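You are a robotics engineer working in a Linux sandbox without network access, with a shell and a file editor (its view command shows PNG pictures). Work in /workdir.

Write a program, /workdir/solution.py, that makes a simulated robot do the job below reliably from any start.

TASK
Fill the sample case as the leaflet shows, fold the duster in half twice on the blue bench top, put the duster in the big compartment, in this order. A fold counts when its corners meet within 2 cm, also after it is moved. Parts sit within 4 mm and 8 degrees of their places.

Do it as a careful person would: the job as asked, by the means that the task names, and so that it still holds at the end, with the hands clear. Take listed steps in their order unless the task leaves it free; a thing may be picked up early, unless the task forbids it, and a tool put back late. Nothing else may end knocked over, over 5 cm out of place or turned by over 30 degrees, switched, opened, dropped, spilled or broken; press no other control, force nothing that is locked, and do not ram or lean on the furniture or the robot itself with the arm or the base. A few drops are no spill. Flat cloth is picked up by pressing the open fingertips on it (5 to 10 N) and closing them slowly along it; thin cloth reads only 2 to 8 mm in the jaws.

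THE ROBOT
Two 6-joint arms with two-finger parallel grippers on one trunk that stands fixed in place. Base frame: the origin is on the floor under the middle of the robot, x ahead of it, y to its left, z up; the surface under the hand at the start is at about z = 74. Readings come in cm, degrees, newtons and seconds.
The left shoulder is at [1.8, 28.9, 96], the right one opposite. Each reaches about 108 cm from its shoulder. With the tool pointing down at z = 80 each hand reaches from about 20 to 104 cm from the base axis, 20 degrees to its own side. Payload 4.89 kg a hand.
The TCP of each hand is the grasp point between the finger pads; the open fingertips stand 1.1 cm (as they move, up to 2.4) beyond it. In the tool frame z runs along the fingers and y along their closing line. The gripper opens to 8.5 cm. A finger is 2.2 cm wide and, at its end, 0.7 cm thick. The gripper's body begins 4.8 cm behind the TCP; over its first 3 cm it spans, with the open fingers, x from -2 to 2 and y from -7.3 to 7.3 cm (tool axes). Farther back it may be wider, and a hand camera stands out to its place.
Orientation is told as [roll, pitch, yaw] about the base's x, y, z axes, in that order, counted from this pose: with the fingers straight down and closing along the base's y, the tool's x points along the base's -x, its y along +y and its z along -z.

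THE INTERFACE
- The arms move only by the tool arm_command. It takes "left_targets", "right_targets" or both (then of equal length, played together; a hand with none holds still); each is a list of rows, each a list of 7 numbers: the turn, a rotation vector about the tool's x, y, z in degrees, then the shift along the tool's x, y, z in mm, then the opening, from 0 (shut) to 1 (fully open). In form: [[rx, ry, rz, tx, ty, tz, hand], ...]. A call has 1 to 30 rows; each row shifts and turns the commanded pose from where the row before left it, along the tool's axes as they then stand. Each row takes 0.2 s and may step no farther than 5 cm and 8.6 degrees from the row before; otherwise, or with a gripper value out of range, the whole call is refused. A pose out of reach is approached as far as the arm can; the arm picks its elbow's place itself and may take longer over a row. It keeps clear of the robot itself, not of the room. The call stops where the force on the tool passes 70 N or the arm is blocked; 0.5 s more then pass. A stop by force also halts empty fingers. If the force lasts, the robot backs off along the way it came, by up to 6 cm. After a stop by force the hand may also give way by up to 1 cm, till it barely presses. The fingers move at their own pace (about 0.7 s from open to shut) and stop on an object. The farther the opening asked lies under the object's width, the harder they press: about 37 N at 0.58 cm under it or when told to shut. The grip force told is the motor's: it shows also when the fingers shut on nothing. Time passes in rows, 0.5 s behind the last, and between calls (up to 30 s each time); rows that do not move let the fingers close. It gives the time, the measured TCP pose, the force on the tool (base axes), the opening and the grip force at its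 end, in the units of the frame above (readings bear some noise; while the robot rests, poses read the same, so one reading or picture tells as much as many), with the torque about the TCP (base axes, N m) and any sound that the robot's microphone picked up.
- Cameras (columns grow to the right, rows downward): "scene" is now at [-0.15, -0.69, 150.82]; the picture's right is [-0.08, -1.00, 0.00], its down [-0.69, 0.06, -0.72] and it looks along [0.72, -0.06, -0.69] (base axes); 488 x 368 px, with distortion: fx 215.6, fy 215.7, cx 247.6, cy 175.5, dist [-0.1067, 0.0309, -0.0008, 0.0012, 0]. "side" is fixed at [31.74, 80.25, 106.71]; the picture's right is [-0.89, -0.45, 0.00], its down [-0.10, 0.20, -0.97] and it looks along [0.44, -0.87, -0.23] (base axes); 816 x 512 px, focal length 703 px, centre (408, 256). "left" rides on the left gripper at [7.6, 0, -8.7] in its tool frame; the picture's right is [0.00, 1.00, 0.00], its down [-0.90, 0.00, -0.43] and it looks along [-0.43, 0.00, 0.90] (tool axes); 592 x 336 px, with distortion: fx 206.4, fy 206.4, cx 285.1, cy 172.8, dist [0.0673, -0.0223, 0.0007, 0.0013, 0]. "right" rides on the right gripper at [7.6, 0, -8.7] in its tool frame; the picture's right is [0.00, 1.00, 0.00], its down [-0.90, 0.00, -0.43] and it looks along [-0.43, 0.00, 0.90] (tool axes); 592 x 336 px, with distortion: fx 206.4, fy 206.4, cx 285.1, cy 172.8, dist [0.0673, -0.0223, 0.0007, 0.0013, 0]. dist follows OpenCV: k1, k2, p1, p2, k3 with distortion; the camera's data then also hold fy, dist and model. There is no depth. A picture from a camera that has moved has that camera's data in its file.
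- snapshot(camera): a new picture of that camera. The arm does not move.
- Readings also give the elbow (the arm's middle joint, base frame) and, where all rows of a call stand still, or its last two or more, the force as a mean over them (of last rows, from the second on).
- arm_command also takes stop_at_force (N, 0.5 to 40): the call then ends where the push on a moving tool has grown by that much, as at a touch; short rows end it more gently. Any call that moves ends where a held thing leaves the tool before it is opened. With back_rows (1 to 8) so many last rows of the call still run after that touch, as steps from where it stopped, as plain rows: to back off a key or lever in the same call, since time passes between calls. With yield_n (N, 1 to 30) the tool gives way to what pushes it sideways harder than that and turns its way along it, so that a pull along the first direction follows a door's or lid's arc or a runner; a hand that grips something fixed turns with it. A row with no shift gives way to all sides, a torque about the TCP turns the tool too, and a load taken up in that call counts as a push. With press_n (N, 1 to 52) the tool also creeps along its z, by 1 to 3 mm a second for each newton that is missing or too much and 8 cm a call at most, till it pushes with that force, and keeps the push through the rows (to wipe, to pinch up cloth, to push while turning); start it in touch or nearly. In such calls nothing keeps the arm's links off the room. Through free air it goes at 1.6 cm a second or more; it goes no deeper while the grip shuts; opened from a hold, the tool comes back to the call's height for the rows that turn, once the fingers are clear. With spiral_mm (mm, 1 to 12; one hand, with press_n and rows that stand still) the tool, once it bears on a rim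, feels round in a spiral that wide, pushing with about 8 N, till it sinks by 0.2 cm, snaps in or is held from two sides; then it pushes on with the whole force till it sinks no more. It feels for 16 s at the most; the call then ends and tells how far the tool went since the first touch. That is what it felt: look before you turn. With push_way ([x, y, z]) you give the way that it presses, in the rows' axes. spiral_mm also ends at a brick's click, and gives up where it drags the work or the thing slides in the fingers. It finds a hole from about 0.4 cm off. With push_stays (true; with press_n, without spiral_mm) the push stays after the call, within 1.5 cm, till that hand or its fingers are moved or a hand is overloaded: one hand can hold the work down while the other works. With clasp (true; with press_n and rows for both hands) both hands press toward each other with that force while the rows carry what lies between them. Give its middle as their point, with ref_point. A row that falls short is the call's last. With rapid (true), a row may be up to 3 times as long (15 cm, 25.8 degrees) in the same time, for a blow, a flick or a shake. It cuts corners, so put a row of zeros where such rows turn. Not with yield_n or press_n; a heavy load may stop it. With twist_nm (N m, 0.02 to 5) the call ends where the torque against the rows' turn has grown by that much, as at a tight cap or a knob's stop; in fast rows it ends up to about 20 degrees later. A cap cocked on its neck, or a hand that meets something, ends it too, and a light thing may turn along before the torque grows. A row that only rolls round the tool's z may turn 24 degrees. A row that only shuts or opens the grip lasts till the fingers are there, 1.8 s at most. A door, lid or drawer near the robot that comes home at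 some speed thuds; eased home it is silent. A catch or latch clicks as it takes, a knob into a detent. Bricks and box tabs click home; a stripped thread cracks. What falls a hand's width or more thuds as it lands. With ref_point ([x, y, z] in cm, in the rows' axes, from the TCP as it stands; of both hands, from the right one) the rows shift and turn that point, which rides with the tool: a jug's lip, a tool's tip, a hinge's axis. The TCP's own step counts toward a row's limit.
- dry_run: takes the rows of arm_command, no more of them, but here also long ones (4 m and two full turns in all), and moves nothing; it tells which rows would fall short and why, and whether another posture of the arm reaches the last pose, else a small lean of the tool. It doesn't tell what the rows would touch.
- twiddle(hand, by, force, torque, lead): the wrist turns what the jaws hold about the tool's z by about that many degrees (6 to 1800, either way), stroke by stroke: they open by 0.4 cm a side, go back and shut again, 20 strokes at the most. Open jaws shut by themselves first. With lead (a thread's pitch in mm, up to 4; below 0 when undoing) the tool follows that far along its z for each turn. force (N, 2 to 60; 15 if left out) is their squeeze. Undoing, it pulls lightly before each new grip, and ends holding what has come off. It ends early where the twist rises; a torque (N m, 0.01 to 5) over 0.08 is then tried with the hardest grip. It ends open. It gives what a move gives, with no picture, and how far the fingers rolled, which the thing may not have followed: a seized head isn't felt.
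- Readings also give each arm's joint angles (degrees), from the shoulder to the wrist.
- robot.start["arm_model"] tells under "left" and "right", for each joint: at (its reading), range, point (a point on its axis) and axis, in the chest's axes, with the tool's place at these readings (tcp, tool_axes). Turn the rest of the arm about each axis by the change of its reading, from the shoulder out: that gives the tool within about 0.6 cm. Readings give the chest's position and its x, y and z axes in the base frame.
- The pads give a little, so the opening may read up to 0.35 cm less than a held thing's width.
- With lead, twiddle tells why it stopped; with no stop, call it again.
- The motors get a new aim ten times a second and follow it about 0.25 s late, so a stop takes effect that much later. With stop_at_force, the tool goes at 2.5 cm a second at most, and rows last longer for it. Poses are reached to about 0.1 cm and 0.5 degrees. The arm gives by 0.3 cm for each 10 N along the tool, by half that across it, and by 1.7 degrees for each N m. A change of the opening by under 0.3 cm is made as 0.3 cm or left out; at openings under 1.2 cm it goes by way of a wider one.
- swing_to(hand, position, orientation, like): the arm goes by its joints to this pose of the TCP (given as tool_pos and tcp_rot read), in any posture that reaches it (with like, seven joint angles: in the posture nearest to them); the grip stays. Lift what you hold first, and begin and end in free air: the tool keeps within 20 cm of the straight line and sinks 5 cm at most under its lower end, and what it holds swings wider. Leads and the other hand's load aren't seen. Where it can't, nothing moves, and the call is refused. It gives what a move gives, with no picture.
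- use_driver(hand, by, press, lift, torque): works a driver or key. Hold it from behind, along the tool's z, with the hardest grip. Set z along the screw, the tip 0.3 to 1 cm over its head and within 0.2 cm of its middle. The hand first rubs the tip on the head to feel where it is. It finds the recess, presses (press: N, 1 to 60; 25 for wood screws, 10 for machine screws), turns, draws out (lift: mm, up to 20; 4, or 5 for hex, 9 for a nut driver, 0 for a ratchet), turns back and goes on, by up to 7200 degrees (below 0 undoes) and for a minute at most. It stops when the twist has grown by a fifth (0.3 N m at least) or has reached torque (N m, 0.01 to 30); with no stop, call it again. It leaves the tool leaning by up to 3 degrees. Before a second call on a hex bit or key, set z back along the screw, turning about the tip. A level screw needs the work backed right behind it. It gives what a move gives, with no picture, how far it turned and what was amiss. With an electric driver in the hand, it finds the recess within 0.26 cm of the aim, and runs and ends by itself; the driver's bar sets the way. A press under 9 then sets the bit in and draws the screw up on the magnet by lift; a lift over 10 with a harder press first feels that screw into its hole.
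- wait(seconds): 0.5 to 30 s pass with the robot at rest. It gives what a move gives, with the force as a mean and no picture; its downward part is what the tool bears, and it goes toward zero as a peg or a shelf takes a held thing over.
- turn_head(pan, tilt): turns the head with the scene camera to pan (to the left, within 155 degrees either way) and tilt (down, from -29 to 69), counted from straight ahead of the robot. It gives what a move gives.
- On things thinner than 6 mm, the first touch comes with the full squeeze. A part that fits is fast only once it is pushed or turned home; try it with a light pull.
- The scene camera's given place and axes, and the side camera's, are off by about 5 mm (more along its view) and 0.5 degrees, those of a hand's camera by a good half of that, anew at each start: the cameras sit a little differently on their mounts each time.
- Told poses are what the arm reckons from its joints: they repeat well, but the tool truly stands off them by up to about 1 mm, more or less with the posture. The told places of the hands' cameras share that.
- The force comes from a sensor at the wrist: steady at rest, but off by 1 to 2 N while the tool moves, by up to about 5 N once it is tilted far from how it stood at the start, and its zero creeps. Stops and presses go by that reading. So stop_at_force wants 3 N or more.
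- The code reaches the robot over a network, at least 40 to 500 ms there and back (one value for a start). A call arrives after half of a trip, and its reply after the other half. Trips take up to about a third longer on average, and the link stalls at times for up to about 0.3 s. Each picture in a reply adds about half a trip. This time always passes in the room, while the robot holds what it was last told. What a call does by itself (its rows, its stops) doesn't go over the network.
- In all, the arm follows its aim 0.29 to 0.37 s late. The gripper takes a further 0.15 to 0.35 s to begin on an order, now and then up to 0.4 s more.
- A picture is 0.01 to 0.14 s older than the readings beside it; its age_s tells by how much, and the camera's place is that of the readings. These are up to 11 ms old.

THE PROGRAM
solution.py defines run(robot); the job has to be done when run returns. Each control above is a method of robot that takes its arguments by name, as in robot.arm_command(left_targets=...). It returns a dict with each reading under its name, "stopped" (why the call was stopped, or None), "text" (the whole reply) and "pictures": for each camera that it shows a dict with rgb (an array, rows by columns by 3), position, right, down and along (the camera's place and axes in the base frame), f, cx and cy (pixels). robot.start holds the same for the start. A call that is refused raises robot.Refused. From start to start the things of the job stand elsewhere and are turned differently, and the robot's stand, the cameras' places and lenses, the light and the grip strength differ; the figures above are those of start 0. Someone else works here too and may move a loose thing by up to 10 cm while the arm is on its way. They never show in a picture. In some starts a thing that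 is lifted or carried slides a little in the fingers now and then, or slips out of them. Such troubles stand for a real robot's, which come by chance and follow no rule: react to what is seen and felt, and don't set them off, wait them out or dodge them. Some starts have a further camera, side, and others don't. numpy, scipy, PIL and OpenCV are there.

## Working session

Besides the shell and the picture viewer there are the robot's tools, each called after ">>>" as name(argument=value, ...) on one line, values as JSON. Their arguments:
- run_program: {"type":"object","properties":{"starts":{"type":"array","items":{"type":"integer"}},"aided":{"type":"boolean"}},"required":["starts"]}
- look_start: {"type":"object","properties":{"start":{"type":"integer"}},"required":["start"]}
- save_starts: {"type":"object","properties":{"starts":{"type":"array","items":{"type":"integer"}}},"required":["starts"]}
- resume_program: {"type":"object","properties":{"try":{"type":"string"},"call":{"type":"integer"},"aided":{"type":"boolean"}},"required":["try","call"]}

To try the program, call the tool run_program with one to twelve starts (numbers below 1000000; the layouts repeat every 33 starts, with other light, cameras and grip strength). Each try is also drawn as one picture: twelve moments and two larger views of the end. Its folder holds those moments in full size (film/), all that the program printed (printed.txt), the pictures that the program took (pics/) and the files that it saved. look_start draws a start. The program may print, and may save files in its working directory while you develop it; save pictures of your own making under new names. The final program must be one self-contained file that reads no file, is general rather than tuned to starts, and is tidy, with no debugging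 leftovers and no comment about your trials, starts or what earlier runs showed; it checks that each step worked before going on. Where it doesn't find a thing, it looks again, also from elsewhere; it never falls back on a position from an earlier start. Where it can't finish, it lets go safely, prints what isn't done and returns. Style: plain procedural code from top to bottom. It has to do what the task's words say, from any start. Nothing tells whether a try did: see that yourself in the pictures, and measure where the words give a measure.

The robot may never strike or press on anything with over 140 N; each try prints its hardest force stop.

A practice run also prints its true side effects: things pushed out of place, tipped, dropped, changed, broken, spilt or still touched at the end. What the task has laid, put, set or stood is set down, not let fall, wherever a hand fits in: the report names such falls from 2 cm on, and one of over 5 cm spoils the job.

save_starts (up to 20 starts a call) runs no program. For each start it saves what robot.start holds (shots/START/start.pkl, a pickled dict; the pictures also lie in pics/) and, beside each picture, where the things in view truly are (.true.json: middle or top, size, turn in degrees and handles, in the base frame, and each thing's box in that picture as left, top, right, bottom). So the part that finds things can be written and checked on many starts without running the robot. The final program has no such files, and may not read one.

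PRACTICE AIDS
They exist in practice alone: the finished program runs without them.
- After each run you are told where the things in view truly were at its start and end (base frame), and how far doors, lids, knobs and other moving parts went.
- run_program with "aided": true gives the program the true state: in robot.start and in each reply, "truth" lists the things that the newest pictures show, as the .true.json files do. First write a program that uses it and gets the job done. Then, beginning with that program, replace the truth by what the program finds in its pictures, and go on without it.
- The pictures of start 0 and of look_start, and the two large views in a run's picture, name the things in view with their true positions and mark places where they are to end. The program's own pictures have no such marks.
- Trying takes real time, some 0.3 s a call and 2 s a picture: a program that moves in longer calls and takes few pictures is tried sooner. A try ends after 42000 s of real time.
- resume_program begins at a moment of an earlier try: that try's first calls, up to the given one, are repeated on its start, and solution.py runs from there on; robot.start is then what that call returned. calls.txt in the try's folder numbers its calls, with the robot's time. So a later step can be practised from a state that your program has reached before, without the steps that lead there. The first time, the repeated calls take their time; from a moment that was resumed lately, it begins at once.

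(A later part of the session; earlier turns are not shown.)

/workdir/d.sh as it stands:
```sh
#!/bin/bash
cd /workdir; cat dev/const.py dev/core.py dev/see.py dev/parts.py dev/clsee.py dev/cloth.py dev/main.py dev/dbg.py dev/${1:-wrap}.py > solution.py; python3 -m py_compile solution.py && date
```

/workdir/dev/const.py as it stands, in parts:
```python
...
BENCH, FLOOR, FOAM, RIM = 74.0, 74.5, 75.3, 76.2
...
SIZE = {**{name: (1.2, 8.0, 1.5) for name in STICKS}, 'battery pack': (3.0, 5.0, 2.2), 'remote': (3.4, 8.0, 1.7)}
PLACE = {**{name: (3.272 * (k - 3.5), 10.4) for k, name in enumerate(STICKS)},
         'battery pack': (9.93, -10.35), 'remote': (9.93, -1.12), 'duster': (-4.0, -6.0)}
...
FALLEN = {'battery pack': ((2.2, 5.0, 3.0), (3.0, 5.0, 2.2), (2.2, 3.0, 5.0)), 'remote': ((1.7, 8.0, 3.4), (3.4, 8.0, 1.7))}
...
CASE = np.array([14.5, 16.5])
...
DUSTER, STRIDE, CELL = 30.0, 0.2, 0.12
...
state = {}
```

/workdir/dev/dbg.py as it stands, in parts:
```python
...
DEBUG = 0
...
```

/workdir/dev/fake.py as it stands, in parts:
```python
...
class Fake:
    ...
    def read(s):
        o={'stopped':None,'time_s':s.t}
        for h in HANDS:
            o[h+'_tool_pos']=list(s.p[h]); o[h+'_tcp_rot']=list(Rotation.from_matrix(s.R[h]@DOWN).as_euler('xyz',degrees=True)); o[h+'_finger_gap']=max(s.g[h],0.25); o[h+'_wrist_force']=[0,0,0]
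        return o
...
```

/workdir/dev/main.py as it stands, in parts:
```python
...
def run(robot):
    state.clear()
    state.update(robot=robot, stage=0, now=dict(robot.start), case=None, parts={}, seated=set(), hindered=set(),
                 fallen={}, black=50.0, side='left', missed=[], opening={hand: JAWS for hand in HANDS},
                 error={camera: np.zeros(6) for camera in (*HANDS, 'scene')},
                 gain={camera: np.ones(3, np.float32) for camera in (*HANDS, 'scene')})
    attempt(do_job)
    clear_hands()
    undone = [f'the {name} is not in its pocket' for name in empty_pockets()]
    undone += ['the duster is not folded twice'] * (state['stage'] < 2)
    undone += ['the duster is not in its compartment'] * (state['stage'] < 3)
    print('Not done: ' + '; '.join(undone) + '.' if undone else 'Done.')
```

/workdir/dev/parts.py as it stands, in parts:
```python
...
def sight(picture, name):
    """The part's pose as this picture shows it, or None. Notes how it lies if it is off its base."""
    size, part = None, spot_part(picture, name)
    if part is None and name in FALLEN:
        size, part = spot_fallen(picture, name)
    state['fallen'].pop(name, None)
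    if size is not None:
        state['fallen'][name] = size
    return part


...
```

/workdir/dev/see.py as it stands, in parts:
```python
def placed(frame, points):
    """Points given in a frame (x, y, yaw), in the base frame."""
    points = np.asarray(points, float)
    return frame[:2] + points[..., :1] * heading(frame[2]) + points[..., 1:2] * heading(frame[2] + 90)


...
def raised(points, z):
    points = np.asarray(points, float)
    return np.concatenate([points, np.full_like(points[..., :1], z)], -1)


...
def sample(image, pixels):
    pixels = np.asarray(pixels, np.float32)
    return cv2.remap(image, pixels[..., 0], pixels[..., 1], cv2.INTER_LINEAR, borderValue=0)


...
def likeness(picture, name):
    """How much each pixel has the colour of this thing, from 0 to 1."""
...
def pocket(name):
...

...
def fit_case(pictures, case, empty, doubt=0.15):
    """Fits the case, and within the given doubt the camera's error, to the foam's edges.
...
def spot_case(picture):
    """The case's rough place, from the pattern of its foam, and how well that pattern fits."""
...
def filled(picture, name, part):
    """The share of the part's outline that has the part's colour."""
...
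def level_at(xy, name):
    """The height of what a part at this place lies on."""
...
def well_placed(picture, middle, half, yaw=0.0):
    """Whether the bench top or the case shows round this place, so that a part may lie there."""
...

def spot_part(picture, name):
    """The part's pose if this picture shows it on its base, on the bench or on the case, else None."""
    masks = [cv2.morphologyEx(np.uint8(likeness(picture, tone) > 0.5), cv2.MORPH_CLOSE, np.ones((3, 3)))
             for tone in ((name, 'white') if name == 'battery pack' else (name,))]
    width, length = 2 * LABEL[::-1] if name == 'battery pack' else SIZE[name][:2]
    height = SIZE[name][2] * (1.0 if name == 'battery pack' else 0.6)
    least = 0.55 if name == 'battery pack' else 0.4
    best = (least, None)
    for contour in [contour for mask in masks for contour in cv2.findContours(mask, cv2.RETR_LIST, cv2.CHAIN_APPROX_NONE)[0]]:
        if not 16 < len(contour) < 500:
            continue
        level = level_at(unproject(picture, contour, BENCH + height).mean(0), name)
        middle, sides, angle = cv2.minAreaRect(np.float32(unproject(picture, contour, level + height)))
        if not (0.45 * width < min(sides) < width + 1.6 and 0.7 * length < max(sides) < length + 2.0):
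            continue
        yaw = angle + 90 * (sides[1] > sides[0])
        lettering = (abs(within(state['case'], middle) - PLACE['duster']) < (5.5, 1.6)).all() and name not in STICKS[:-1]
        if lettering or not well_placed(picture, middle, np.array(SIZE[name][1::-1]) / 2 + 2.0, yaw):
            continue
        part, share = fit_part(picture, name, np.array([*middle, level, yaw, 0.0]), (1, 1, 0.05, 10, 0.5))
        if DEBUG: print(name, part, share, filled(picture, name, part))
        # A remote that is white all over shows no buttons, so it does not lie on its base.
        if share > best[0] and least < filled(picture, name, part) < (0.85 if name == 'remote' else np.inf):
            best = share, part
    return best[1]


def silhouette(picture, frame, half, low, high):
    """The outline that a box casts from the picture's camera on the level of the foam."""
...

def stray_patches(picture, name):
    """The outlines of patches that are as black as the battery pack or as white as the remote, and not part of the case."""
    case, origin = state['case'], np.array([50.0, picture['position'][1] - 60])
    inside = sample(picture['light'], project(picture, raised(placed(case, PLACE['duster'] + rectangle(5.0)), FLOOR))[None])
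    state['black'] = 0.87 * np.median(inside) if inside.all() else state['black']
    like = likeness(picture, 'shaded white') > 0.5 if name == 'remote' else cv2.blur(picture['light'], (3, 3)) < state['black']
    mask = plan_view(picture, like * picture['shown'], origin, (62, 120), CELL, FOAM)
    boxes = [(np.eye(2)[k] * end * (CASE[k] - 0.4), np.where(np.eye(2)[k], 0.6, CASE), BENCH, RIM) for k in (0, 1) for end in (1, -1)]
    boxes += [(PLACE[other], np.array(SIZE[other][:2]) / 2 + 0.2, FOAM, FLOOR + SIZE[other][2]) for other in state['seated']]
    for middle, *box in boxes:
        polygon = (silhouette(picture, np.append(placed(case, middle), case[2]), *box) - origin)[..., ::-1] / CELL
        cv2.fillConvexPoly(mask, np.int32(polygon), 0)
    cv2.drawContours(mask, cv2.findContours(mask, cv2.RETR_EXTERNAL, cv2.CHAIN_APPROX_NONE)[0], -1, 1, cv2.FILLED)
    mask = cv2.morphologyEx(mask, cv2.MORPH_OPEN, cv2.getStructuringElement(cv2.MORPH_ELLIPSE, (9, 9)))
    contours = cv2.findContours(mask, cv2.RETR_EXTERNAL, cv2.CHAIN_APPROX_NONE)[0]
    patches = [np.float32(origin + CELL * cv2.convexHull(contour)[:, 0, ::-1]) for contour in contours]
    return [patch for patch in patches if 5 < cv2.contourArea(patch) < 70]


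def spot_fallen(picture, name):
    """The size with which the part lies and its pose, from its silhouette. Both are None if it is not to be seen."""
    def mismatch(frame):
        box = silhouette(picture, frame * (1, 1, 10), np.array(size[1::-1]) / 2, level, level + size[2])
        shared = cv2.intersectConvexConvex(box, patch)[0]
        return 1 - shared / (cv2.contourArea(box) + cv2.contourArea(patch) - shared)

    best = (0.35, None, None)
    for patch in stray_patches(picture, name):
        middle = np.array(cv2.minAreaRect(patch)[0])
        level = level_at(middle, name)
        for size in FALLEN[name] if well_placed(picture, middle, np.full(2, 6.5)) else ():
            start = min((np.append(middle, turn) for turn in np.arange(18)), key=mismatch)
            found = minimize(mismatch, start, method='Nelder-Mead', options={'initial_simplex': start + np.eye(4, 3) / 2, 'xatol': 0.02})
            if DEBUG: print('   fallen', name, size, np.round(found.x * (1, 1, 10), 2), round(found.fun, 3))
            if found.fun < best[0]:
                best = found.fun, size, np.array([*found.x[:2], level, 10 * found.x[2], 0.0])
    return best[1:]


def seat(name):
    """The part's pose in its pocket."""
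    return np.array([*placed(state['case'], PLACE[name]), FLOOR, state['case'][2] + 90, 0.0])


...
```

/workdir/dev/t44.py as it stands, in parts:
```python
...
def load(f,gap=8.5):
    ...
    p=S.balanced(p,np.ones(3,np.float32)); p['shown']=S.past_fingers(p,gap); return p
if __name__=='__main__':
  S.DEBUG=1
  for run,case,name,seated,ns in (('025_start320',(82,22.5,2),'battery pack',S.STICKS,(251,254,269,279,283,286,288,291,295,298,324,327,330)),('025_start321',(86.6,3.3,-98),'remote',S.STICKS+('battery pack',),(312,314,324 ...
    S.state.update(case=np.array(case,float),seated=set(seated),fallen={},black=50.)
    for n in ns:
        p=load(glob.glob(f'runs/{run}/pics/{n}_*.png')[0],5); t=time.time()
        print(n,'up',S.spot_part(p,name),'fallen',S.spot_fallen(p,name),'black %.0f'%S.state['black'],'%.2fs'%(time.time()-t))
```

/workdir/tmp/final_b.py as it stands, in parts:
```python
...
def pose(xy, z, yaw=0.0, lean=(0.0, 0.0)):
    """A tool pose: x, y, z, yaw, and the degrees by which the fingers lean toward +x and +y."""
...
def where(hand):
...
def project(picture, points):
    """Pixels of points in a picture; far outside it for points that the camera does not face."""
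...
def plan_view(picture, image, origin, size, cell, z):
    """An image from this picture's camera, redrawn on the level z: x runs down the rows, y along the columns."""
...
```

View /workdir/tmp/a.png

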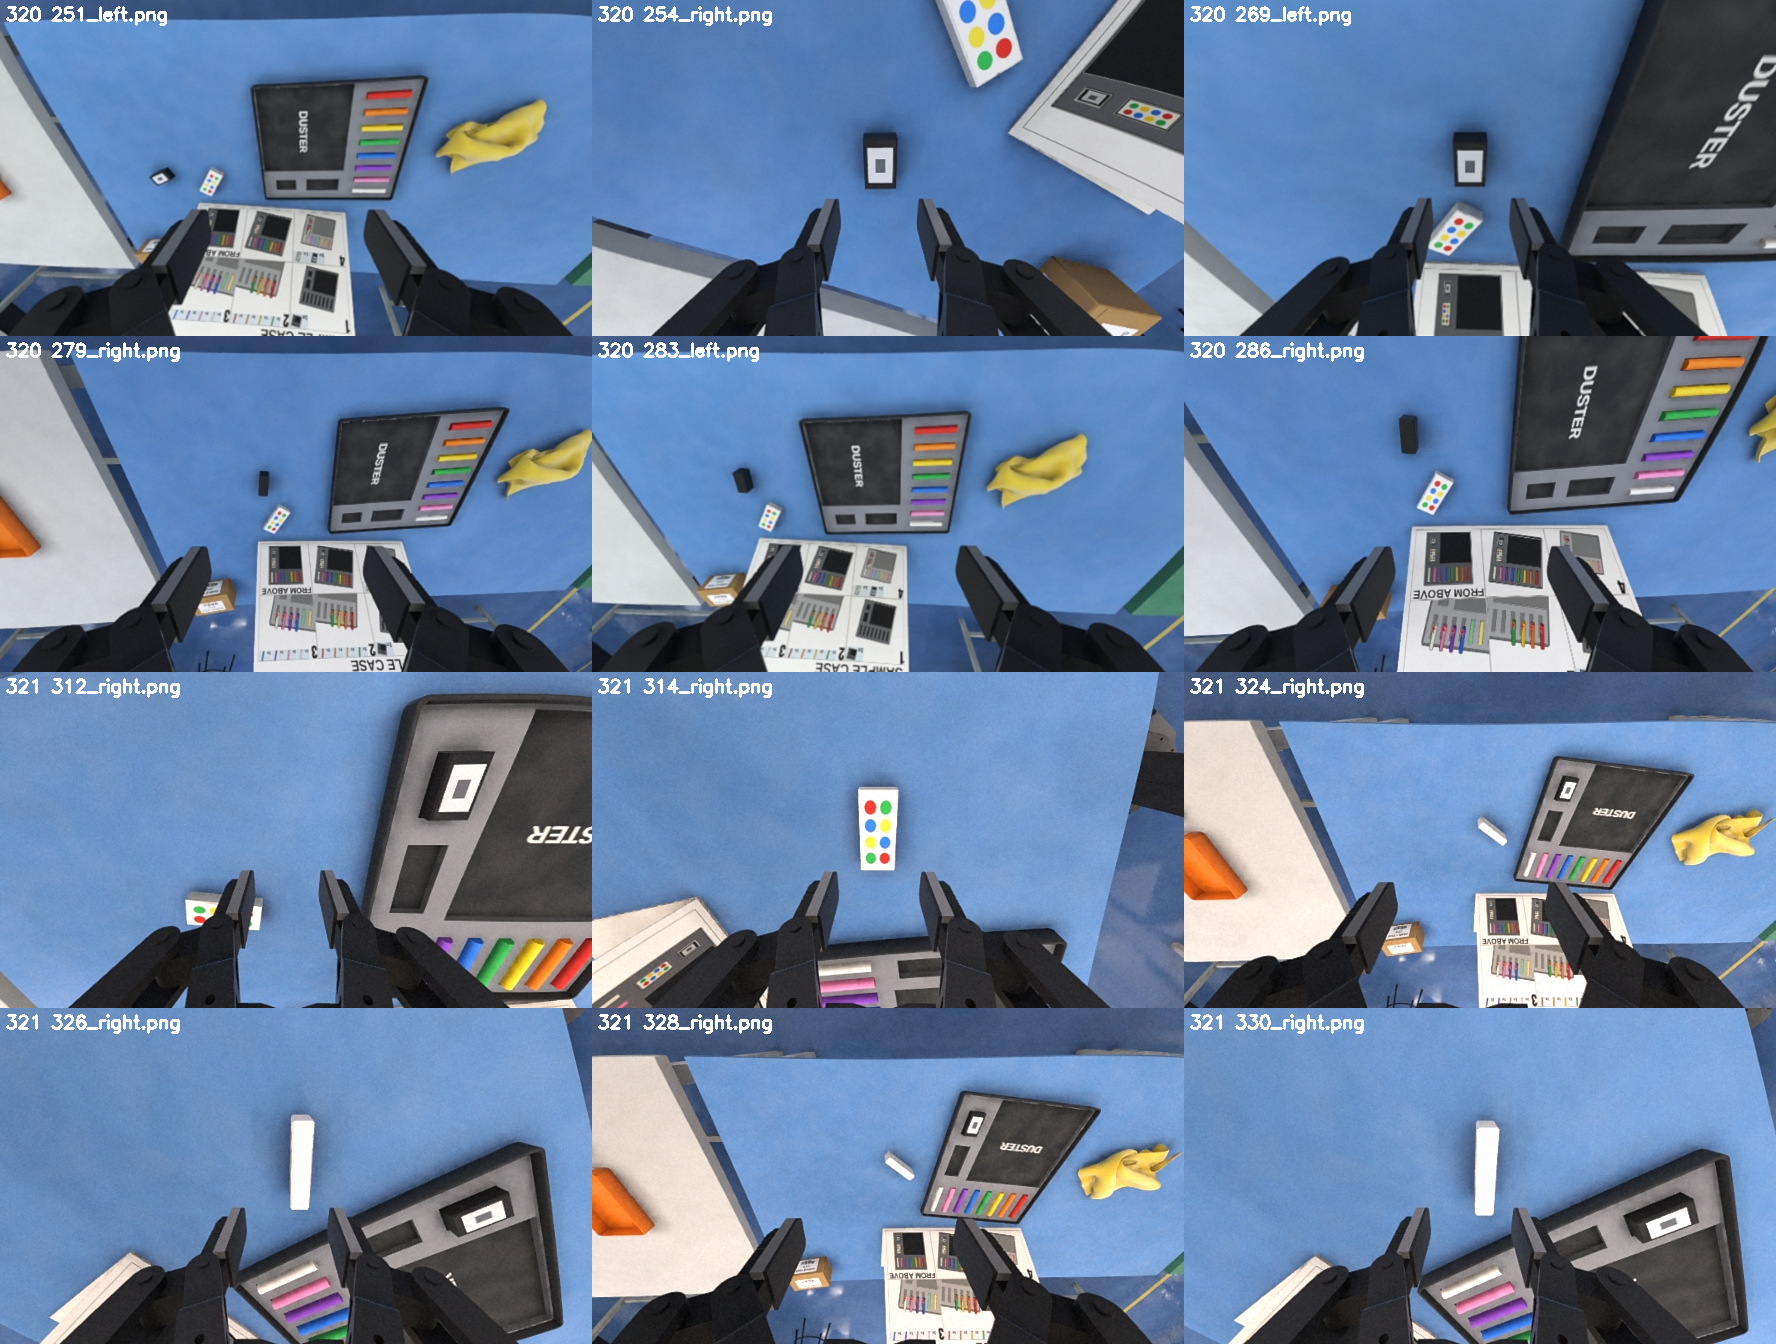

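```bash
cd /workdir && python3 - <<'E'
import re
s=open('dev/see.py').read()
a=s.index('def stray_patches'); b=s.index('def seat(name)')
s=s[:a]+'''def stray_patches(picture, name):
    """The outlines of patches that are as black as the battery pack or as white as the remote, and not part of the case."""
    case, origin = state['case'], np.array([50.0, picture['position'][1] - 60])

    def plan(image):
        return plan_view(picture, image * picture['shown'], origin, (62, 120), CELL, FOAM)

    def covered(boxes):
        area = np.zeros(light.shape, np.uint8)
        for middle, *box in boxes:
            polygon = silhouette(picture, np.append(placed(case, middle), case[2]), *box) - origin
            cv2.fillConvexPoly(area, np.int32(polygon[..., ::-1] / CELL), 1)
        return area > 0

    light = plan(cv2.blur(picture['light'], (3, 3)))
    hollows = covered((PLACE[other], np.ptp(pocket(other), axis=0) / 2 + 0.3, FLOOR, FOAM) for other in PLACE)
    if name == 'remote':
        mask = plan(likeness(picture, 'remote')) > 0.2
    else:
        darkest = np.where(hollows, 0.87 * np.median(np.append(light[hollows & (light > 0)], 60)), 88)
        mask = (light < darkest) & (plan(1 - likeness(picture, 'bench')) > 0.5)
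    rim = [(np.eye(2)[k] * end * (CASE[k] - 0.4), np.where(np.eye(2)[k], 0.6, CASE + 0.2), BENCH, RIM)
           for k in (0, 1) for end in (1, -1)]
    seated = [(PLACE[other], np.array(SIZE[other][:2]) / 2 + 0.2, FOAM, FLOOR + SIZE[other][2]) for other in state['seated']]
    mask = np.uint8(mask & ~covered(rim + seated))
    cv2.drawContours(mask, cv2.findContours(mask, cv2.RETR_EXTERNAL, cv2.CHAIN_APPROX_NONE)[0], -1, 1, cv2.FILLED)
    mask = cv2.morphologyEx(mask, cv2.MORPH_OPEN, cv2.getStructuringElement(cv2.MORPH_ELLIPSE, (9, 9)))
    if DEBUG: state['mask'] = mask
    contours = cv2.findContours(mask, cv2.RETR_EXTERNAL, cv2.CHAIN_APPROX_NONE)[0]
    patches = [np.float32(origin + CELL * cv2.convexHull(contour)[:, 0, ::-1]) for contour in contours]
    return [patch for patch in patches if 5 < cv2.contourArea(patch) < 70]


def spot_fallen(picture, name, sizes):
    """With which of these sizes the part lies, and its pose, from its silhouette. Both are None if it is not to be seen."""
    def mismatch(frame):
        box = silhouette(picture, frame * (1, 1, 10), np.array(size[1::-1]) / 2, level, level + size[2])
        shared = cv2.intersectConvexConvex(box, patch)[0]
        return 1 - shared / (cv2.contourArea(box) + cv2.contourArea(patch) - shared)

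    best = (0.3, None, None)
    for patch in stray_patches(picture, name):
        middle = np.array(cv2.minAreaRect(patch)[0])
        level = level_at(middle, name)
        for size in sizes if well_placed(picture, middle, np.full(2, 6.5)) else ():
            start = min((np.append(middle, turn) for turn in np.arange(18)), key=mismatch)
            found = minimize(mismatch, start, method='Nelder-Mead',
                             options={'initial_simplex': start + np.eye(4, 3) / 2, 'xatol': 0.02})
            if DEBUG: print('   fallen', name, size, np.round(found.x * (1, 1, 10), 2), round(found.fun, 3))
            if found.fun < best[0]:
                best = found.fun, size, np.array([*found.x[:2], level, 10 * found.x[2], 0.0])
    return best[1:]


'''+s[b:]
s=s.replace('''        # A remote that is white all over shows no buttons, so it does not lie on its base.
        if share > best[0] and least < filled(picture, name, part) < (0.85 if name == 'remote' else np.inf):
''','''        if share > best[0] and filled(picture, name, part) > least and (name != 'remote' or shows_buttons(picture, part)):
''')
s=s.replace('''def spot_part(picture, name):''','''def shows_buttons(picture, part):
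    """Whether both rows of buttons show on top of a remote in this pose."""
    rows = np.linspace([(-3.3, -0.8), (-3.3, 0.8)], [(3.3, -0.8), (3.3, 0.8)], 30)
    pixels = project(picture, raised(placed(part[[0, 1, 3]], rows), part[2] + SIZE['remote'][2]))
    shares = sample(sum(likeness(picture, colour) for colour in ('red', 'yellow', 'green')), pixels).mean(0)
    if DEBUG: print('   buttons', shares)
    return shares.min() > 0.15


def spot_part(picture, name):''')
open('dev/see.py','w').write(s)
s=open('dev/parts.py').read()
s=s.replace("size, part = spot_fallen(picture, name)\n","size, part = spot_fallen(picture, name, FALLEN[name])\n")
open('dev/parts.py','w').write(s)
s=open('dev/main.py').read()
s=s.replace("fallen={}, black=50.0, ","fallen={}, ")
open('dev/main.py','w').write(s)
s=open('dev/t44.py').read()
a=s.index("if __name__")
s=s[:a]+'''if __name__=='__main__':
  S.DEBUG=1; tiles=[]
  for run,n0,name,seated,ns in (('025_start320',251,'battery pack',S.STICKS,(251,254,269,279,283,286,288,291,295,298,324,327,330)),('025_start321',324,'remote',S.STICKS+('battery pack',),(312,314,324,326,328,330))):
    p=load(glob.glob(f'runs/{run}/pics/{n0}_*.png')[0],8.5)
    case=S.fit_case([p],S.spot_case(p)[0],[])[0]; print(case)
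    S.state.update(case=np.array(case,float),seated=set(seated),fallen={})
    for n in ns:
        p=load(glob.glob(f'runs/{run}/pics/{n}_*.png')[0],5); t=time.time()
        print(n,'up',S.spot_part(p,name),'fallen',S.spot_fallen(p,name,S.FALLEN[name]),'%.2fs'%(time.time()-t))
        m=cv2.resize(S.state['mask']*255,None,fx=.45,fy=.45,interpolation=cv2.INTER_AREA); cv2.putText(m,str(n),(5,20),0,0.6,128,2); tiles.append(m)
  while len(tiles)%4: tiles.append(0*tiles[0])
  cv2.imwrite('tmp/a.png',np.vstack([np.hstack(tiles[i:i+4]) for i in range(0,len(tiles),4)]))
'''
open('dev/t44.py','w').write(s)
E
./d.sh && python3 dev/t44.py
```

```text
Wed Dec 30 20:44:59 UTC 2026
[81.98507204 22.6933074   2.42755897]
battery pack [90.87171173 12.64559841 75.3        91.76310146  0.        ] 0.0 0.0
battery pack [ 9.07598850e+01 -2.01982799e+01  7.40000173e+01  1.15811270e+02
 -8.40690784e-03] 1.0 0.975206611570248
battery pack [ 8.15164860e+01  4.62191687e+01  7.39981366e+01  2.55311440e+01
 -2.83170532e-02] 0.375 0.29473684210526313
battery pack [ 9.07598582e+01 -2.02039076e+01  7.39997195e+01  1.16483282e+02
 -9.20649876e-03] 1.0 0.975206611570248
   fallen battery pack (2.2, 5.0, 3.0) [ 89.78  23.64 101.74] 0.663
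   fallen battery pack (3.0, 5.0, 2.2) [ 90.05  23.41 101.23] 0.673
   fallen battery pack (2.2, 3.0, 5.0) [88.69 22.88 90.03] 0.631
   fallen battery pack (2.2, 5.0, 3.0) [ 88.85 -17.19 135.72] 0.744
   fallen battery pack (3.0, 5.0, 2.2) [ 88.34 -16.43 132.39] 0.765
   fallen battery pack (2.2, 3.0, 5.0) [ 87.   -15.09 131.67] 0.74
   fallen battery pack (2.2, 5.0, 3.0) [85.42  9.18 18.59] 0.536
   fallen battery pack (3.0, 5.0, 2.2) [85.28  9.32  3.05] 0.55
   fallen battery pack (2.2, 3.0, 5.0) [84.2   9.75 90.19] 0.485
   fallen battery pack (2.2, 5.0, 3.0) [78.77 13.83 94.12] 0.528
   fallen battery pack (3.0, 5.0, 2.2) [78.74 13.74 93.78] 0.574
   fallen battery pack (2.2, 3.0, 5.0) [ 78.33  13.29 115.45] 0.455
   fallen battery pack (2.2, 5.0, 3.0) [75.03 18.9  95.38] 0.499
   fallen battery pack (3.0, 5.0, 2.2) [74.83 19.91 99.4 ] 0.559
   fallen battery pack (2.2, 3.0, 5.0) [74.28 19.29 77.4 ] 0.393
   fallen battery pack (2.2, 5.0, 3.0) [76.6   8.63  6.94] 0.253
   fallen battery pack (3.0, 5.0, 2.2) [76.74  8.69 -2.01] 0.351
   fallen battery pack (2.2, 3.0, 5.0) [76.75  8.85 13.59] 0.393
251 up [ 9.07598850e+01 -2.01982799e+01  7.40000173e+01  1.15811270e+02
 -8.40690784e-03] fallen ((2.2, 5.0, 3.0), array([76.59638834,  8.63054542, 74.5       ,  6.94195803,  0.        ])) 0.76s
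battery pack [ 9.08334180e+01 -1.99710094e+01  7.40050925e+01  1.15687500e+02
 -5.65548860e-02] 1.0 0.9978094194961664
battery pack [ 9.08331956e+01 -1.99706381e+01  7.40050952e+01  1.15700964e+02
 -5.83273693e-02] 1.0 0.9934569247546348
   fallen battery pack (2.2, 5.0, 3.0) [ 90.55 -19.39 116.67] 0.285
   fallen battery pack (3.0, 5.0, 2.2) [ 90.78 -19.78 113.84] 0.176
   fallen battery pack (2.2, 3.0, 5.0) [ 90.5  -19.27 115.78] 0.124
254 up [ 9.08334180e+01 -1.99710094e+01  7.40050925e+01  1.15687500e+02
 -5.65548860e-02] fallen ((2.2, 3.0, 5.0), array([ 90.50290359, -19.27430054,  74.        , 115.78344407,
         0.        ])) 0.39s
battery pack [8.95221104e+01 1.05017263e+01 7.52991581e+01 9.10571941e+01
 3.25997647e-03] 0.04 0.04655493482309125
battery pack [81.96279416 -5.42799471 74.00474595 -0.11815217  0.12389392] 1.0 0.9951278928136419
battery pack [81.96267317 -5.42795394 74.00487791 -0.1704191   0.12721284] 1.0 0.9963414634146341
battery pack [ 8.05504724e+01  1.39125768e+01  7.44991952e+01  2.50410245e+00
 -2.93898460e-02] 0.375 0.46392694063926937
battery pack [7.78997840e+01 1.37952314e+01 7.45012964e+01 3.10498128e+00
 8.84247470e-03] 0.375 0.5064285714285715
   fallen battery pack (2.2, 5.0, 3.0) [87.66 19.   58.1 ] 0.793
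   fallen battery pack (3.0, 5.0, 2.2) [88.89 20.4  58.37] 0.81
   fallen battery pack (2.2, 3.0, 5.0) [85.64 16.04 56.55] 0.842
   fallen battery pack (2.2, 5.0, 3.0) [81.05 -5.42  0.38] 0.233
   fallen battery pack (3.0, 5.0, 2.2) [81.69 -5.43 -0.14] 0.148
   fallen battery pack (2.2, 3.0, 5.0) [80.42 -5.44 -1.06] 0.124
269 up [81.96279416 -5.42799471 74.00474595 -0.11815217  0.12389392] fallen ((2.2, 3.0, 5.0), array([80.41538537, -5.43650714, 74.        , -1.05717554,  0.        ])) 0.74s
battery pack [90.59281921 11.52976418 75.3        87.8850708   0.        ] 0.0 0.0
battery pack [ 8.16818999e+01  4.60429501e+01  7.40001853e+01  3.25664844e+01
 -2.62825062e-02] 0.46153846153846156 0.21710526315789472
battery pack [ 6.14567218e+01 -3.99223642e+01  7.39995308e+01  2.07880240e+00
  6.53904340e-03] 0.48 0.23571428571428574
   fallen battery pack (2.2, 5.0, 3.0) [90.26 22.35 66.24] 0.602
   fallen battery pack (3.0, 5.0, 2.2) [90.42 22.46 59.29] 0.617
   fallen battery pack (2.2, 3.0, 5.0) [88.34 20.26 71.31] 0.635
   fallen battery pack (2.2, 5.0, 3.0) [84.21  7.66 34.54] 0.653
   fallen battery pack (3.0, 5.0, 2.2) [85.98  8.85 36.27] 0.679
   fallen battery pack (2.2, 3.0, 5.0) [83.78  7.39 31.45] 0.625
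   fallen battery pack (2.2, 5.0, 3.0) [85.36 23.67 58.58] 0.689
   fallen battery pack (3.0, 5.0, 2.2) [84.61 22.59 52.32] 0.714
   fallen battery pack (2.2, 3.0, 5.0) [83.46 21.3  53.48] 0.687
   fallen battery pack (2.2, 5.0, 3.0) [ 80.91 -10.23 171.26] 0.32
   fallen battery pack (3.0, 5.0, 2.2) [ 81.35 -10.25 170.27] 0.457
   fallen battery pack (2.2, 3.0, 5.0) [ 80.51 -10.46 170.45] 0.293
   fallen battery pack (2.2, 5.0, 3.0) [74.77 18.87 75.48] 0.544
   fallen battery pack (3.0, 5.0, 2.2) [74.16 17.66 64.7 ] 0.574
   fallen battery pack (2.2, 3.0, 5.0) [74.   17.46 73.47] 0.527
   fallen battery pack (2.2, 5.0, 3.0) [69.15 14.26 71.05] 0.544
   fallen battery pack (3.0, 5.0, 2.2) [69.22 14.74 69.02] 0.614
   fallen battery pack (2.2, 3.0, 5.0) [68.99 14.04 71.22] 0.492
279 up None fallen ((2.2, 3.0, 5.0), array([ 80.51433658, -10.4601547 ,  74.        , 170.4511104 ,
         0.        ])) 0.69s
battery pack [90.86223602 12.89084148 75.3        91.17934644  0.        ] 0.0 0.0
   fallen battery pack (2.2, 5.0, 3.0) [89.83 24.17 97.83] 0.653
   fallen battery pack (3.0, 5.0, 2.2) [ 88.95  23.87 180.08] 0.661
   fallen battery pack (2.2, 3.0, 5.0) [88.38 23.66 96.72] 0.612
   fallen battery pack (2.2, 5.0, 3.0) [85.3   9.76  3.34] 0.568
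   fallen battery pack (3.0, 5.0, 2.2) [ 85.09   9.76 174.17] 0.597
   fallen battery pack (2.2, 3.0, 5.0) [84.16 10.49 80.35] 0.562
   fallen battery pack (2.2, 5.0, 3.0) [ 81.41 -10.26 157.29] 0.291
   fallen battery pack (3.0, 5.0, 2.2) [ 81.45 -10.47 150.48] 0.315
   fallen battery pack (2.2, 3.0, 5.0) [ 80.76  -9.12 169.23] 0.397
   fallen battery pack (2.2, 5.0, 3.0) [ 78.43  14.12 114.57] 0.584
   fallen battery pack (3.0, 5.0, 2.2) [ 78.58  13.79 133.67] 0.617
   fallen battery pack (2.2, 3.0, 5.0) [ 77.95  13.78 119.17] 0.528
   fallen battery pack (2.2, 5.0, 3.0) [ 77.37  10.15 127.96] 0.653
   fallen battery pack (3.0, 5.0, 2.2) [ 77.45   9.7  146.87] 0.685
   fallen battery pack (2.2, 3.0, 5.0) [ 77.39   9.73 133.  ] 0.605
   fallen battery pack (2.2, 5.0, 3.0) [ 73.34   8.87 152.91] 0.678
   fallen battery pack (3.0, 5.0, 2.2) [ 73.31   9.11 138.78] 0.713
   fallen battery pack (2.2, 3.0, 5.0) [73.33  9.15 48.32] 0.64
   fallen battery pack (2.2, 5.0, 3.0) [ 69.45  17.17 109.5 ] 0.513
   fallen battery pack (3.0, 5.0, 2.2) [ 68.88  17.27 130.35] 0.58
   fallen battery pack (2.2, 3.0, 5.0) [ 69.13  16.93 115.42] 0.399
283 up None fallen ((2.2, 5.0, 3.0), array([ 81.4118985 , -10.25710173,  74.        , 157.29390562,
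         0.        ])) 0.51s
battery pack [90.92888641 11.60169411 75.3        92.94901276  0.        ] 0.0 0.0
battery pack [ 8.55708069e+01  4.93127726e+01  7.39978986e+01  6.58563948e+01
 -4.45164740e-02] 0.3888888888888889 0.37959183673469393
battery pack [ 8.19801814e+01  4.61495135e+01  7.40005646e+01  4.09572005e+01
 -1.90064195e-02] 0.42857142857142855 0.1568627450980392
battery pack [ 8.52210431e+01  5.00525177e+01  7.39959534e+01  1.51709946e+02
 -4.47060849e-03] 0.4 0.30566037735849055
   fallen battery pack (2.2, 5.0, 3.0) [90.22 22.54 40.86] 0.725
   fallen battery pack (3.0, 5.0, 2.2) [89.92 21.76 59.41] 0.718
   fallen battery pack (2.2, 3.0, 5.0) [ 89.1   20.59 149.65] 0.724
   fallen battery pack (2.2, 5.0, 3.0) [85.01  7.65 39.43] 0.57
   fallen battery pack (3.0, 5.0, 2.2) [85.48  7.76 37.49] 0.621
   fallen battery pack (2.2, 3.0, 5.0) [84.96  7.46 38.98] 0.51
   fallen battery pack (2.2, 5.0, 3.0) [ 81.2  -10.43 165.68] 0.342
   fallen battery pack (3.0, 5.0, 2.2) [ 81.33 -10.51 155.6 ] 0.438
   fallen battery pack (2.2, 3.0, 5.0) [ 81.15 -10.11 160.73] 0.343
   fallen battery pack (2.2, 5.0, 3.0) [79.06 12.31 86.1 ] 0.525
   fallen battery pack (3.0, 5.0, 2.2) [78.83 11.73 75.5 ] 0.573
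   fallen battery pack (2.2, 3.0, 5.0) [78.65 11.37 82.42] 0.472
   fallen battery pack (2.2, 5.0, 3.0) [74.7  16.83 83.14] 0.623
   fallen battery pack (3.0, 5.0, 2.2) [75.   17.31 89.66] 0.691
   fallen battery pack (2.2, 3.0, 5.0) [74.67 16.39 86.  ] 0.603
   fallen battery pack (2.2, 5.0, 3.0) [73.58  6.58 22.21] 0.676
   fallen battery pack (3.0, 5.0, 2.2) [74.11  6.75 10.13] 0.718
   fallen battery pack (2.2, 3.0, 5.0) [74.1   6.45 38.28] 0.607
286 up None fallen (None, None) 0.75s
battery pack [89.94892883 11.56765175 75.3        93.7013402   0.        ] 0.0 0.0
battery pack [ 8.13728242e+01  4.61021269e+01  7.40004461e+01  5.51385482e+01
 -2.94967732e-02] 0.42857142857142855 0.14130434782608695
battery pack [ 7.55758354e+01  4.82643477e+01  7.39997281e+01  7.47060325e+01
 -1.69414167e-02] 0.5 0.20353982300884954
   fallen battery pack (2.2, 5.0, 3.0) [83.99 22.56 74.67] 0.471
   fallen battery pack (3.0, 5.0, 2.2) [84.25 23.05 59.1 ] 0.464
   fallen battery pack (2.2, 3.0, 5.0) [82.19 21.08 77.18] 0.513
   fallen battery pack (2.2, 5.0, 3.0) [ 77.62  -9.52 165.61] 0.641
   fallen battery pack (3.0, 5.0, 2.2) [ 78.34  -9.25 164.27] 0.706
   fallen battery pack (2.2, 3.0, 5.0) [ 77.14  -9.21 166.11] 0.632
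   fallen battery pack (2.2, 5.0, 3.0) [78.35 12.04 57.99] 0.629
   fallen battery pack (3.0, 5.0, 2.2) [78.09 11.78 46.69] 0.644
   fallen battery pack (2.2, 3.0, 5.0) [ 76.99  11.19 129.85] 0.633
   fallen battery pack (2.2, 5.0, 3.0) [75.64  6.98 31.38] 0.687
   fallen battery pack (3.0, 5.0, 2.2) [76.04  7.34 25.56] 0.718
   fallen battery pack (2.2, 3.0, 5.0) [75.09  6.73 26.53] 0.663
   fallen battery pack (2.2, 5.0, 3.0) [74.62 18.19 29.5 ] 0.553
   fallen battery pack (3.0, 5.0, 2.2) [74.12 17.31 54.07] 0.532
   fallen battery pack (2.2, 3.0, 5.0) [74.18 17.38 35.07] 0.543
   fallen battery pack (2.2, 5.0, 3.0) [72.27  6.74 30.22] 0.572
   fallen battery pack (3.0, 5.0, 2.2) [72.74  6.86 37.71] 0.635
   fallen battery pack (2.2, 3.0, 5.0) [72.04  6.46 29.91] 0.531
   fallen battery pack (2.2, 5.0, 3.0) [68.66 14.01 60.66] 0.609
   fallen battery pack (3.0, 5.0, 2.2) [68.88 14.6  55.81] 0.66
   fallen battery pack (2.2, 3.0, 5.0) [68.27 13.63 60.49] 0.583
288 up None fallen (None, None) 0.57s
battery pack [90.85572815 13.37035656 75.3        90.97155631  0.        ] 0.0 0.0
battery pack [ 8.15793607e+01  4.64302957e+01  7.39984233e+01  2.37084158e+01
 -3.09612876e-02] 0.3333333333333333 0.20047169811320753
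   fallen battery pack (2.2, 5.0, 3.0) [ 90.62  21.62 102.72] 0.431
   fallen battery pack (3.0, 5.0, 2.2) [ 91.13  21.48 112.26] 0.444
   fallen battery pack (2.2, 3.0, 5.0) [ 89.64  21.31 115.29] 0.614
   fallen battery pack (2.2, 5.0, 3.0) [ 85.94  10.66 115.63] 0.66
   fallen battery pack (3.0, 5.0, 2.2) [ 85.46  11.14 126.57] 0.676
   fallen battery pack (2.2, 3.0, 5.0) [ 84.61  12.03 127.3 ] 0.645
   fallen battery pack (2.2, 5.0, 3.0) [ 81.34 -10.47  11.11] 0.204
   fallen battery pack (3.0, 5.0, 2.2) [ 81.53 -10.97   7.42] 0.172
   fallen battery pack (2.2, 3.0, 5.0) [ 81.01  -8.22 154.04] 0.415
   fallen battery pack (2.2, 5.0, 3.0) [ 79.11  15.04 112.11] 0.578
   fallen battery pack (3.0, 5.0, 2.2) [ 79.13  14.71 125.66] 0.637
   fallen battery pack (2.2, 3.0, 5.0) [ 78.85  15.13 116.52] 0.526
291 up None fallen ((3.0, 5.0, 2.2), array([ 81.52714173, -10.96606424,  74.        ,   7.4212802 ,
         0.        ])) 0.32s
battery pack [9.07284569e+01 1.03258572e+01 7.53008067e+01 9.09749431e+01
 3.30421132e-03] 0.06666666666666667 0.06569343065693431
battery pack [ 8.04946264e+01 -1.18247389e+01  7.39985701e+01  1.73353312e+02
  4.07501558e-03] 0.375 0.40104166666666663
   fallen battery pack (2.2, 5.0, 3.0) [89.81 20.53 70.19] 0.752
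   fallen battery pack (3.0, 5.0, 2.2) [91.96 23.41  0.  ] -4.502
   fallen battery pack (2.2, 3.0, 5.0) [91.96 23.41 90.  ] -4.565
   fallen battery pack (2.2, 5.0, 3.0) [81.56 -9.72 17.6 ] 0.36
   fallen battery pack (3.0, 5.0, 2.2) [81.56 -9.6  24.97] 0.393
   fallen battery pack (2.2, 3.0, 5.0) [ 80.59 -10.55   5.56] 0.434
295 up None fallen ((2.2, 3.0, 5.0), array([91.95999146, 23.40999794, 75.3       , 90.        ,  0.        ])) 0.34s
battery pack [9.06296173e+01 1.40661137e+01 7.53006170e+01 9.27613934e+01
 4.26419142e-03] 0.0625 0.0
   fallen battery pack (2.2, 5.0, 3.0) [ 88.94  22.19 135.28] 0.723
   fallen battery pack (3.0, 5.0, 2.2) [ 89.41  21.3  135.17] 0.759
   fallen battery pack (2.2, 3.0, 5.0) [ 88.02  23.16 135.32] 0.737
   fallen battery pack (2.2, 5.0, 3.0) [ 90.67  24.47 122.32] 0.653
   fallen battery pack (3.0, 5.0, 2.2) [ 89.72  25.48 135.71] 0.661
   fallen battery pack (2.2, 3.0, 5.0) [ 89.19  25.91 150.18] 0.683
   fallen battery pack (2.2, 5.0, 3.0) [ 85.57  11.54 129.7 ] 0.738
   fallen battery pack (3.0, 5.0, 2.2) [ 85.01  12.46 120.33] 0.731
   fallen battery pack (2.2, 3.0, 5.0) [ 83.67  14.68 120.67] 0.746
   fallen battery pack (2.2, 5.0, 3.0) [ 85.11  16.45 109.  ] 0.621
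   fallen battery pack (3.0, 5.0, 2.2) [ 84.77  16.8  126.64] 0.619
   fallen battery pack (2.2, 3.0, 5.0) [ 83.78  18.2  113.61] 0.642
   fallen battery pack (2.2, 5.0, 3.0) [84.12 24.65 37.1 ] 0.539
   fallen battery pack (3.0, 5.0, 2.2) [84.72 24.54 45.36] 0.535
   fallen battery pack (2.2, 3.0, 5.0) [ 82.76  26.56 183.71] 0.564
   fallen battery pack (2.2, 5.0, 3.0) [ 78.21  16.38 115.13] 0.661
   fallen battery pack (3.0, 5.0, 2.2) [ 78.58  15.57 114.68] 0.694
   fallen battery pack (2.2, 3.0, 5.0) [ 77.63  17.49 115.1 ] 0.67
   fallen battery pack (2.2, 5.0, 3.0) [ 74.87  20.9  133.48] 0.566
   fallen battery pack (3.0, 5.0, 2.2) [ 74.74  21.51 112.88] 0.551
   fallen battery pack (2.2, 3.0, 5.0) [ 74.65  21.61 133.97] 0.554
   fallen battery pack (2.2, 5.0, 3.0) [69.85 17.25 98.77] 0.571
   fallen battery pack (3.0, 5.0, 2.2) [ 69.47  18.6  107.92] 0.607
   fallen battery pack (2.2, 3.0, 5.0) [ 69.03  20.17 103.55] 0.566
298 up None fallen (None, None) 0.42s
battery pack [ 8.15148806e+01  4.63742578e+01  7.40008275e+01  5.07874463e+01
 -2.74394486e-02] 0.42857142857142855 0.2012987012987013
   fallen battery pack (2.2, 5.0, 3.0) [85.07  8.22 45.07] 0.575
   fallen battery pack (3.0, 5.0, 2.2) [84.73  8.05 32.73] 0.588
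   fallen battery pack (2.2, 3.0, 5.0) [84.71  8.15 43.63] 0.544
   fallen battery pack (2.2, 5.0, 3.0) [84.26 22.8  90.88] -0.19
   fallen battery pack (3.0, 5.0, 2.2) [84.18 23.08 66.07] 0.401
   fallen battery pack (2.2, 3.0, 5.0) [ 83.25  22.   154.71] 0.393
   fallen battery pack (2.2, 5.0, 3.0) [ 80.9  -10.36 176.84] 0.341
   fallen battery pack (3.0, 5.0, 2.2) [ 81.37 -10.01 171.04] 0.474
   fallen battery pack (2.2, 3.0, 5.0) [ 80.6  -10.14 171.45] 0.297
   fallen battery pack (2.2, 5.0, 3.0) [78.64 12.22 70.93] 0.54
   fallen battery pack (3.0, 5.0, 2.2) [78.5  11.95 60.71] 0.577
   fallen battery pack (2.2, 3.0, 5.0) [ 77.94  11.51 141.58] 0.526
   fallen battery pack (2.2, 5.0, 3.0) [76.43  6.87 40.32] 0.672
   fallen battery pack (3.0, 5.0, 2.2) [76.88  7.05 38.89] 0.689
   fallen battery pack (2.2, 3.0, 5.0) [77.63  7.75 54.1 ] 0.632
   fallen battery pack (2.2, 5.0, 3.0) [ 74.8   18.3  -33.33] 0.438
   fallen battery pack (3.0, 5.0, 2.2) [ 74.37  18.84 -32.09] 0.458
   fallen battery pack (2.2, 3.0, 5.0) [74.17 17.71 -1.5 ] 0.424
   fallen battery pack (2.2, 5.0, 3.0) [73.56  7.44 30.82] 0.545
   fallen battery pack (3.0, 5.0, 2.2) [73.15  6.99 40.78] 0.595
   fallen battery pack (2.2, 3.0, 5.0) [ 72.93   6.65 207.73] 0.5
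   fallen battery pack (2.2, 5.0, 3.0) [69.88 15.88 80.81] 0.502
   fallen battery pack (3.0, 5.0, 2.2) [69.43 14.85 69.6 ] 0.547
   fallen battery pack (2.2, 3.0, 5.0) [69.39 14.76 76.96] 0.459
324 up None fallen ((2.2, 5.0, 3.0), array([84.25953277, 22.80458887, 74.5       , 90.88147735,  0.        ])) 0.38s
battery pack [90.90365601 12.973526   75.3        91.64253664  0.        ] 0.0 0.0
   fallen battery pack (2.2, 5.0, 3.0) [85.49  9.75  2.02] 0.529
   fallen battery pack (3.0, 5.0, 2.2) [ 85.2    9.72 174.95] 0.563
   fallen battery pack (2.2, 3.0, 5.0) [83.84 10.41  5.11] 0.535
   fallen battery pack (2.2, 5.0, 3.0) [ 84.12  15.44 177.34] 0.493
   fallen battery pack (3.0, 5.0, 2.2) [ 84.11  15.68 160.07] 0.529
   fallen battery pack (2.2, 3.0, 5.0) [ 84.05  15.69 174.3 ] 0.438
   fallen battery pack (2.2, 5.0, 3.0) [84.96 24.16 21.51] 0.391
   fallen battery pack (3.0, 5.0, 2.2) [83.86 24.05 10.82] 0.437
   fallen battery pack (2.2, 3.0, 5.0) [83.35 23.93 20.58] 0.358
   fallen battery pack (2.2, 5.0, 3.0) [ 81.36 -10.26 157.82] 0.289
   fallen battery pack (3.0, 5.0, 2.2) [ 81.5  -10.52 150.71] 0.313
   fallen battery pack (2.2, 3.0, 5.0) [ 80.79  -9.22 170.45] 0.393
   fallen battery pack (2.2, 5.0, 3.0) [ 78.87  14.15 115.69] 0.506
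   fallen battery pack (3.0, 5.0, 2.2) [ 78.77  14.09 130.3 ] 0.55
   fallen battery pack (2.2, 3.0, 5.0) [ 78.28  13.89 116.15] 0.442
   fallen battery pack (2.2, 5.0, 3.0) [ 77.53  10.05 129.29] 0.589
   fallen battery pack (3.0, 5.0, 2.2) [ 77.74   9.5  138.9 ] 0.625
   fallen battery pack (2.2, 3.0, 5.0) [ 77.34   9.9  151.93] 0.536
   fallen battery pack (2.2, 5.0, 3.0) [75.18 19.05 66.63] 0.38
   fallen battery pack (3.0, 5.0, 2.2) [ 74.99  20.03 159.28] 0.349
   fallen battery pack (2.2, 3.0, 5.0) [75.09 19.73 84.88] 0.176
   fallen battery pack (2.2, 5.0, 3.0) [ 73.4    8.77 155.65] 0.653
   fallen battery pack (3.0, 5.0, 2.2) [ 73.29   8.99 142.03] 0.692
   fallen battery pack (2.2, 3.0, 5.0) [73.31  9.15 48.32] 0.613
   fallen battery pack (2.2, 5.0, 3.0) [69.88 17.02 99.12] 0.39
   fallen battery pack (3.0, 5.0, 2.2) [ 69.66  17.17 114.24] 0.477
   fallen battery pack (2.2, 3.0, 5.0) [ 69.42  17.07 111.02] 0.338
327 up None fallen ((2.2, 3.0, 5.0), array([75.09015631, 19.72562639, 74.5       , 84.87816749,  0.        ])) 0.50s
battery pack [90.9606781  11.6608057  75.3        92.60865808  0.        ] 0.0 0.0
battery pack [ 8.56386123e+01  4.92949189e+01  7.39976238e+01  6.44243440e+01
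 -5.20895366e-02] 0.42105263157894735 0.35826771653543305
battery pack [ 8.19851609e+01  4.58936773e+01  7.39999914e+01  1.85946582e+01
 -1.66132031e-02] 0.34782608695652173 0.14052287581699346
   fallen battery pack (2.2, 5.0, 3.0) [84.97  7.51 46.43] 0.612
   fallen battery pack (3.0, 5.0, 2.2) [85.14  7.9  35.9 ] 0.642
   fallen battery pack (2.2, 3.0, 5.0) [84.83  7.43 46.53] 0.556
   fallen battery pack (2.2, 5.0, 3.0) [ 81.27 -10.38 165.09] 0.328
   fallen battery pack (3.0, 5.0, 2.2) [ 81.35 -10.46 155.38] 0.424
   fallen battery pack (2.2, 3.0, 5.0) [ 81.15 -10.07 159.78] 0.347
   fallen battery pack (2.2, 5.0, 3.0) [ 79.17  12.94 104.68] 0.43
   fallen battery pack (3.0, 5.0, 2.2) [78.96 12.51 86.51] 0.461
   fallen battery pack (2.2, 3.0, 5.0) [ 78.76  12.03 101.21] 0.387
   fallen battery pack (2.2, 5.0, 3.0) [77.84  6.79 72.39] 0.629
   fallen battery pack (3.0, 5.0, 2.2) [77.87  7.13 72.03] 0.698
   fallen battery pack (2.2, 3.0, 5.0) [77.87  6.95 71.46] 0.553
   fallen battery pack (2.2, 5.0, 3.0) [75.11 17.97 56.06] 0.468
   fallen battery pack (3.0, 5.0, 2.2) [75.59 18.86 70.03] 0.46
   fallen battery pack (2.2, 3.0, 5.0) [75.27 17.09  2.87] 0.41
   fallen battery pack (2.2, 5.0, 3.0) [73.59  7.2  12.91] 0.573
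   fallen battery pack (3.0, 5.0, 2.2) [73.75  7.12 12.14] 0.626
   fallen battery pack (2.2, 3.0, 5.0) [74.05  6.66 35.1 ] 0.511
330 up None fallen (None, None) 0.59s
[ 86.74997421   3.75274112 262.7925242 ]
   fallen remote (1.7, 8.0, 3.4) [89.21  3.45 84.07] 0.567
   fallen remote (3.4, 8.0, 1.7) [91.34  6.01 74.04] 0.544
   fallen remote (1.7, 8.0, 3.4) [80.76 -3.99 24.52] 0.709
   fallen remote (3.4, 8.0, 1.7) [80.43 -3.61 29.68] 0.717
312 up None fallen (None, None) 0.19s
remote [ 85.7309503  -26.65975648  74.01691009  74.85825178   0.20333758] 1.0 0.6980066445182724
   buttons [0.5088087  0.49535307]
   fallen remote (1.7, 8.0, 3.4) [107.89 -23.25  43.65] 0.609
   fallen remote (3.4, 8.0, 1.7) [108.85 -22.49  17.83] 0.535
   fallen remote (1.7, 8.0, 3.4) [ 84.82 -28.7   55.9 ] 0.503
   fallen remote (3.4, 8.0, 1.7) [ 85.34 -28.28  74.41] 0.228
314 up [ 85.7309503  -26.65975648  74.01691009  74.85825178   0.20333758] fallen ((3.4, 8.0, 1.7), array([ 85.33717231, -28.27931064,  74.        ,  74.41351717,
         0.        ])) 0.32s
remote [ 9.17759894e+01  4.45659740e+01  7.39952062e+01  8.15486813e+01
 -3.60543645e-03] 0.5384615384615384 0.35511363636363635
remote [ 8.65748992e+01 -2.02165824e+01  7.40016376e+01  5.02863154e+01
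  3.24662728e-02] 0.4583333333333333 0.5380952380952382
   buttons [0. 0.]
   fallen remote (1.7, 8.0, 3.4) [108.18  16.04  56.59] 0.485
   fallen remote (3.4, 8.0, 1.7) [109.1   16.97  45.7 ] 0.527
   fallen remote (1.7, 8.0, 3.4) [ 85.27 -20.01  48.79] 0.119
   fallen remote (3.4, 8.0, 1.7) [ 86.05 -19.74  38.13] 0.354
   fallen remote (1.7, 8.0, 3.4) [79.88 -4.06 26.7 ] 0.747
   fallen remote (3.4, 8.0, 1.7) [79.28 -5.06 45.21] 0.79
324 up None fallen ((1.7, 8.0, 3.4), array([ 85.27219481, -20.01342738,  74.        ,  48.79147828,
         0.        ])) 0.39s
remote [ 8.43125078e+01 -1.95017326e+01  7.40020182e+01  5.01717557e+01
  3.24499152e-02] 0.40625 0.5622775800711745
   buttons [0. 0.]
   fallen remote (1.7, 8.0, 3.4) [ 84.12 -21.03  49.73] 0.159
   fallen remote (3.4, 8.0, 1.7) [ 84.99 -20.51  45.31] 0.423
   fallen remote (1.7, 8.0, 3.4) [79.53 -9.74 99.54] 0.618
   fallen remote (3.4, 8.0, 1.7) [79.95 -7.47 89.76] 0.743
326 up None fallen ((1.7, 8.0, 3.4), array([ 84.11688038, -21.03305516,  74.        ,  49.72772123,
         0.        ])) 0.31s
remote [ 8.63530636e+01 -2.05195481e+01  7.40001389e+01  5.02383048e+01
  9.31641288e-03] 0.4583333333333333 0.5489260143198091
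   buttons [0. 0.]
   fallen remote (1.7, 8.0, 3.4) [108.24  15.68  59.51] 0.444
   fallen remote (3.4, 8.0, 1.7) [109.18  16.72  50.57] 0.47
   fallen remote (1.7, 8.0, 3.4) [ 85.24 -20.06  49.64] 0.108
   fallen remote (3.4, 8.0, 1.7) [ 86.08 -19.84  37.71] 0.346
328 up None fallen ((1.7, 8.0, 3.4), array([ 85.23990976, -20.06499209,  74.        ,  49.63996528,
         0.        ])) 0.26s
remote [ 8.50124289e+01 -1.86553844e+01  7.40008705e+01  5.02933371e+01
  1.92168010e-03] 0.40625 0.564755838641189
   buttons [0. 0.]
   fallen remote (1.7, 8.0, 3.4) [ 83.75 -21.43  49.74] 0.214
   fallen remote (3.4, 8.0, 1.7) [ 84.59 -20.86  45.88] 0.452
330 up None fallen ((1.7, 8.0, 3.4), array([ 83.75149783, -21.42987857,  74.        ,  49.73991186,
         0.        ])) 0.25s
```

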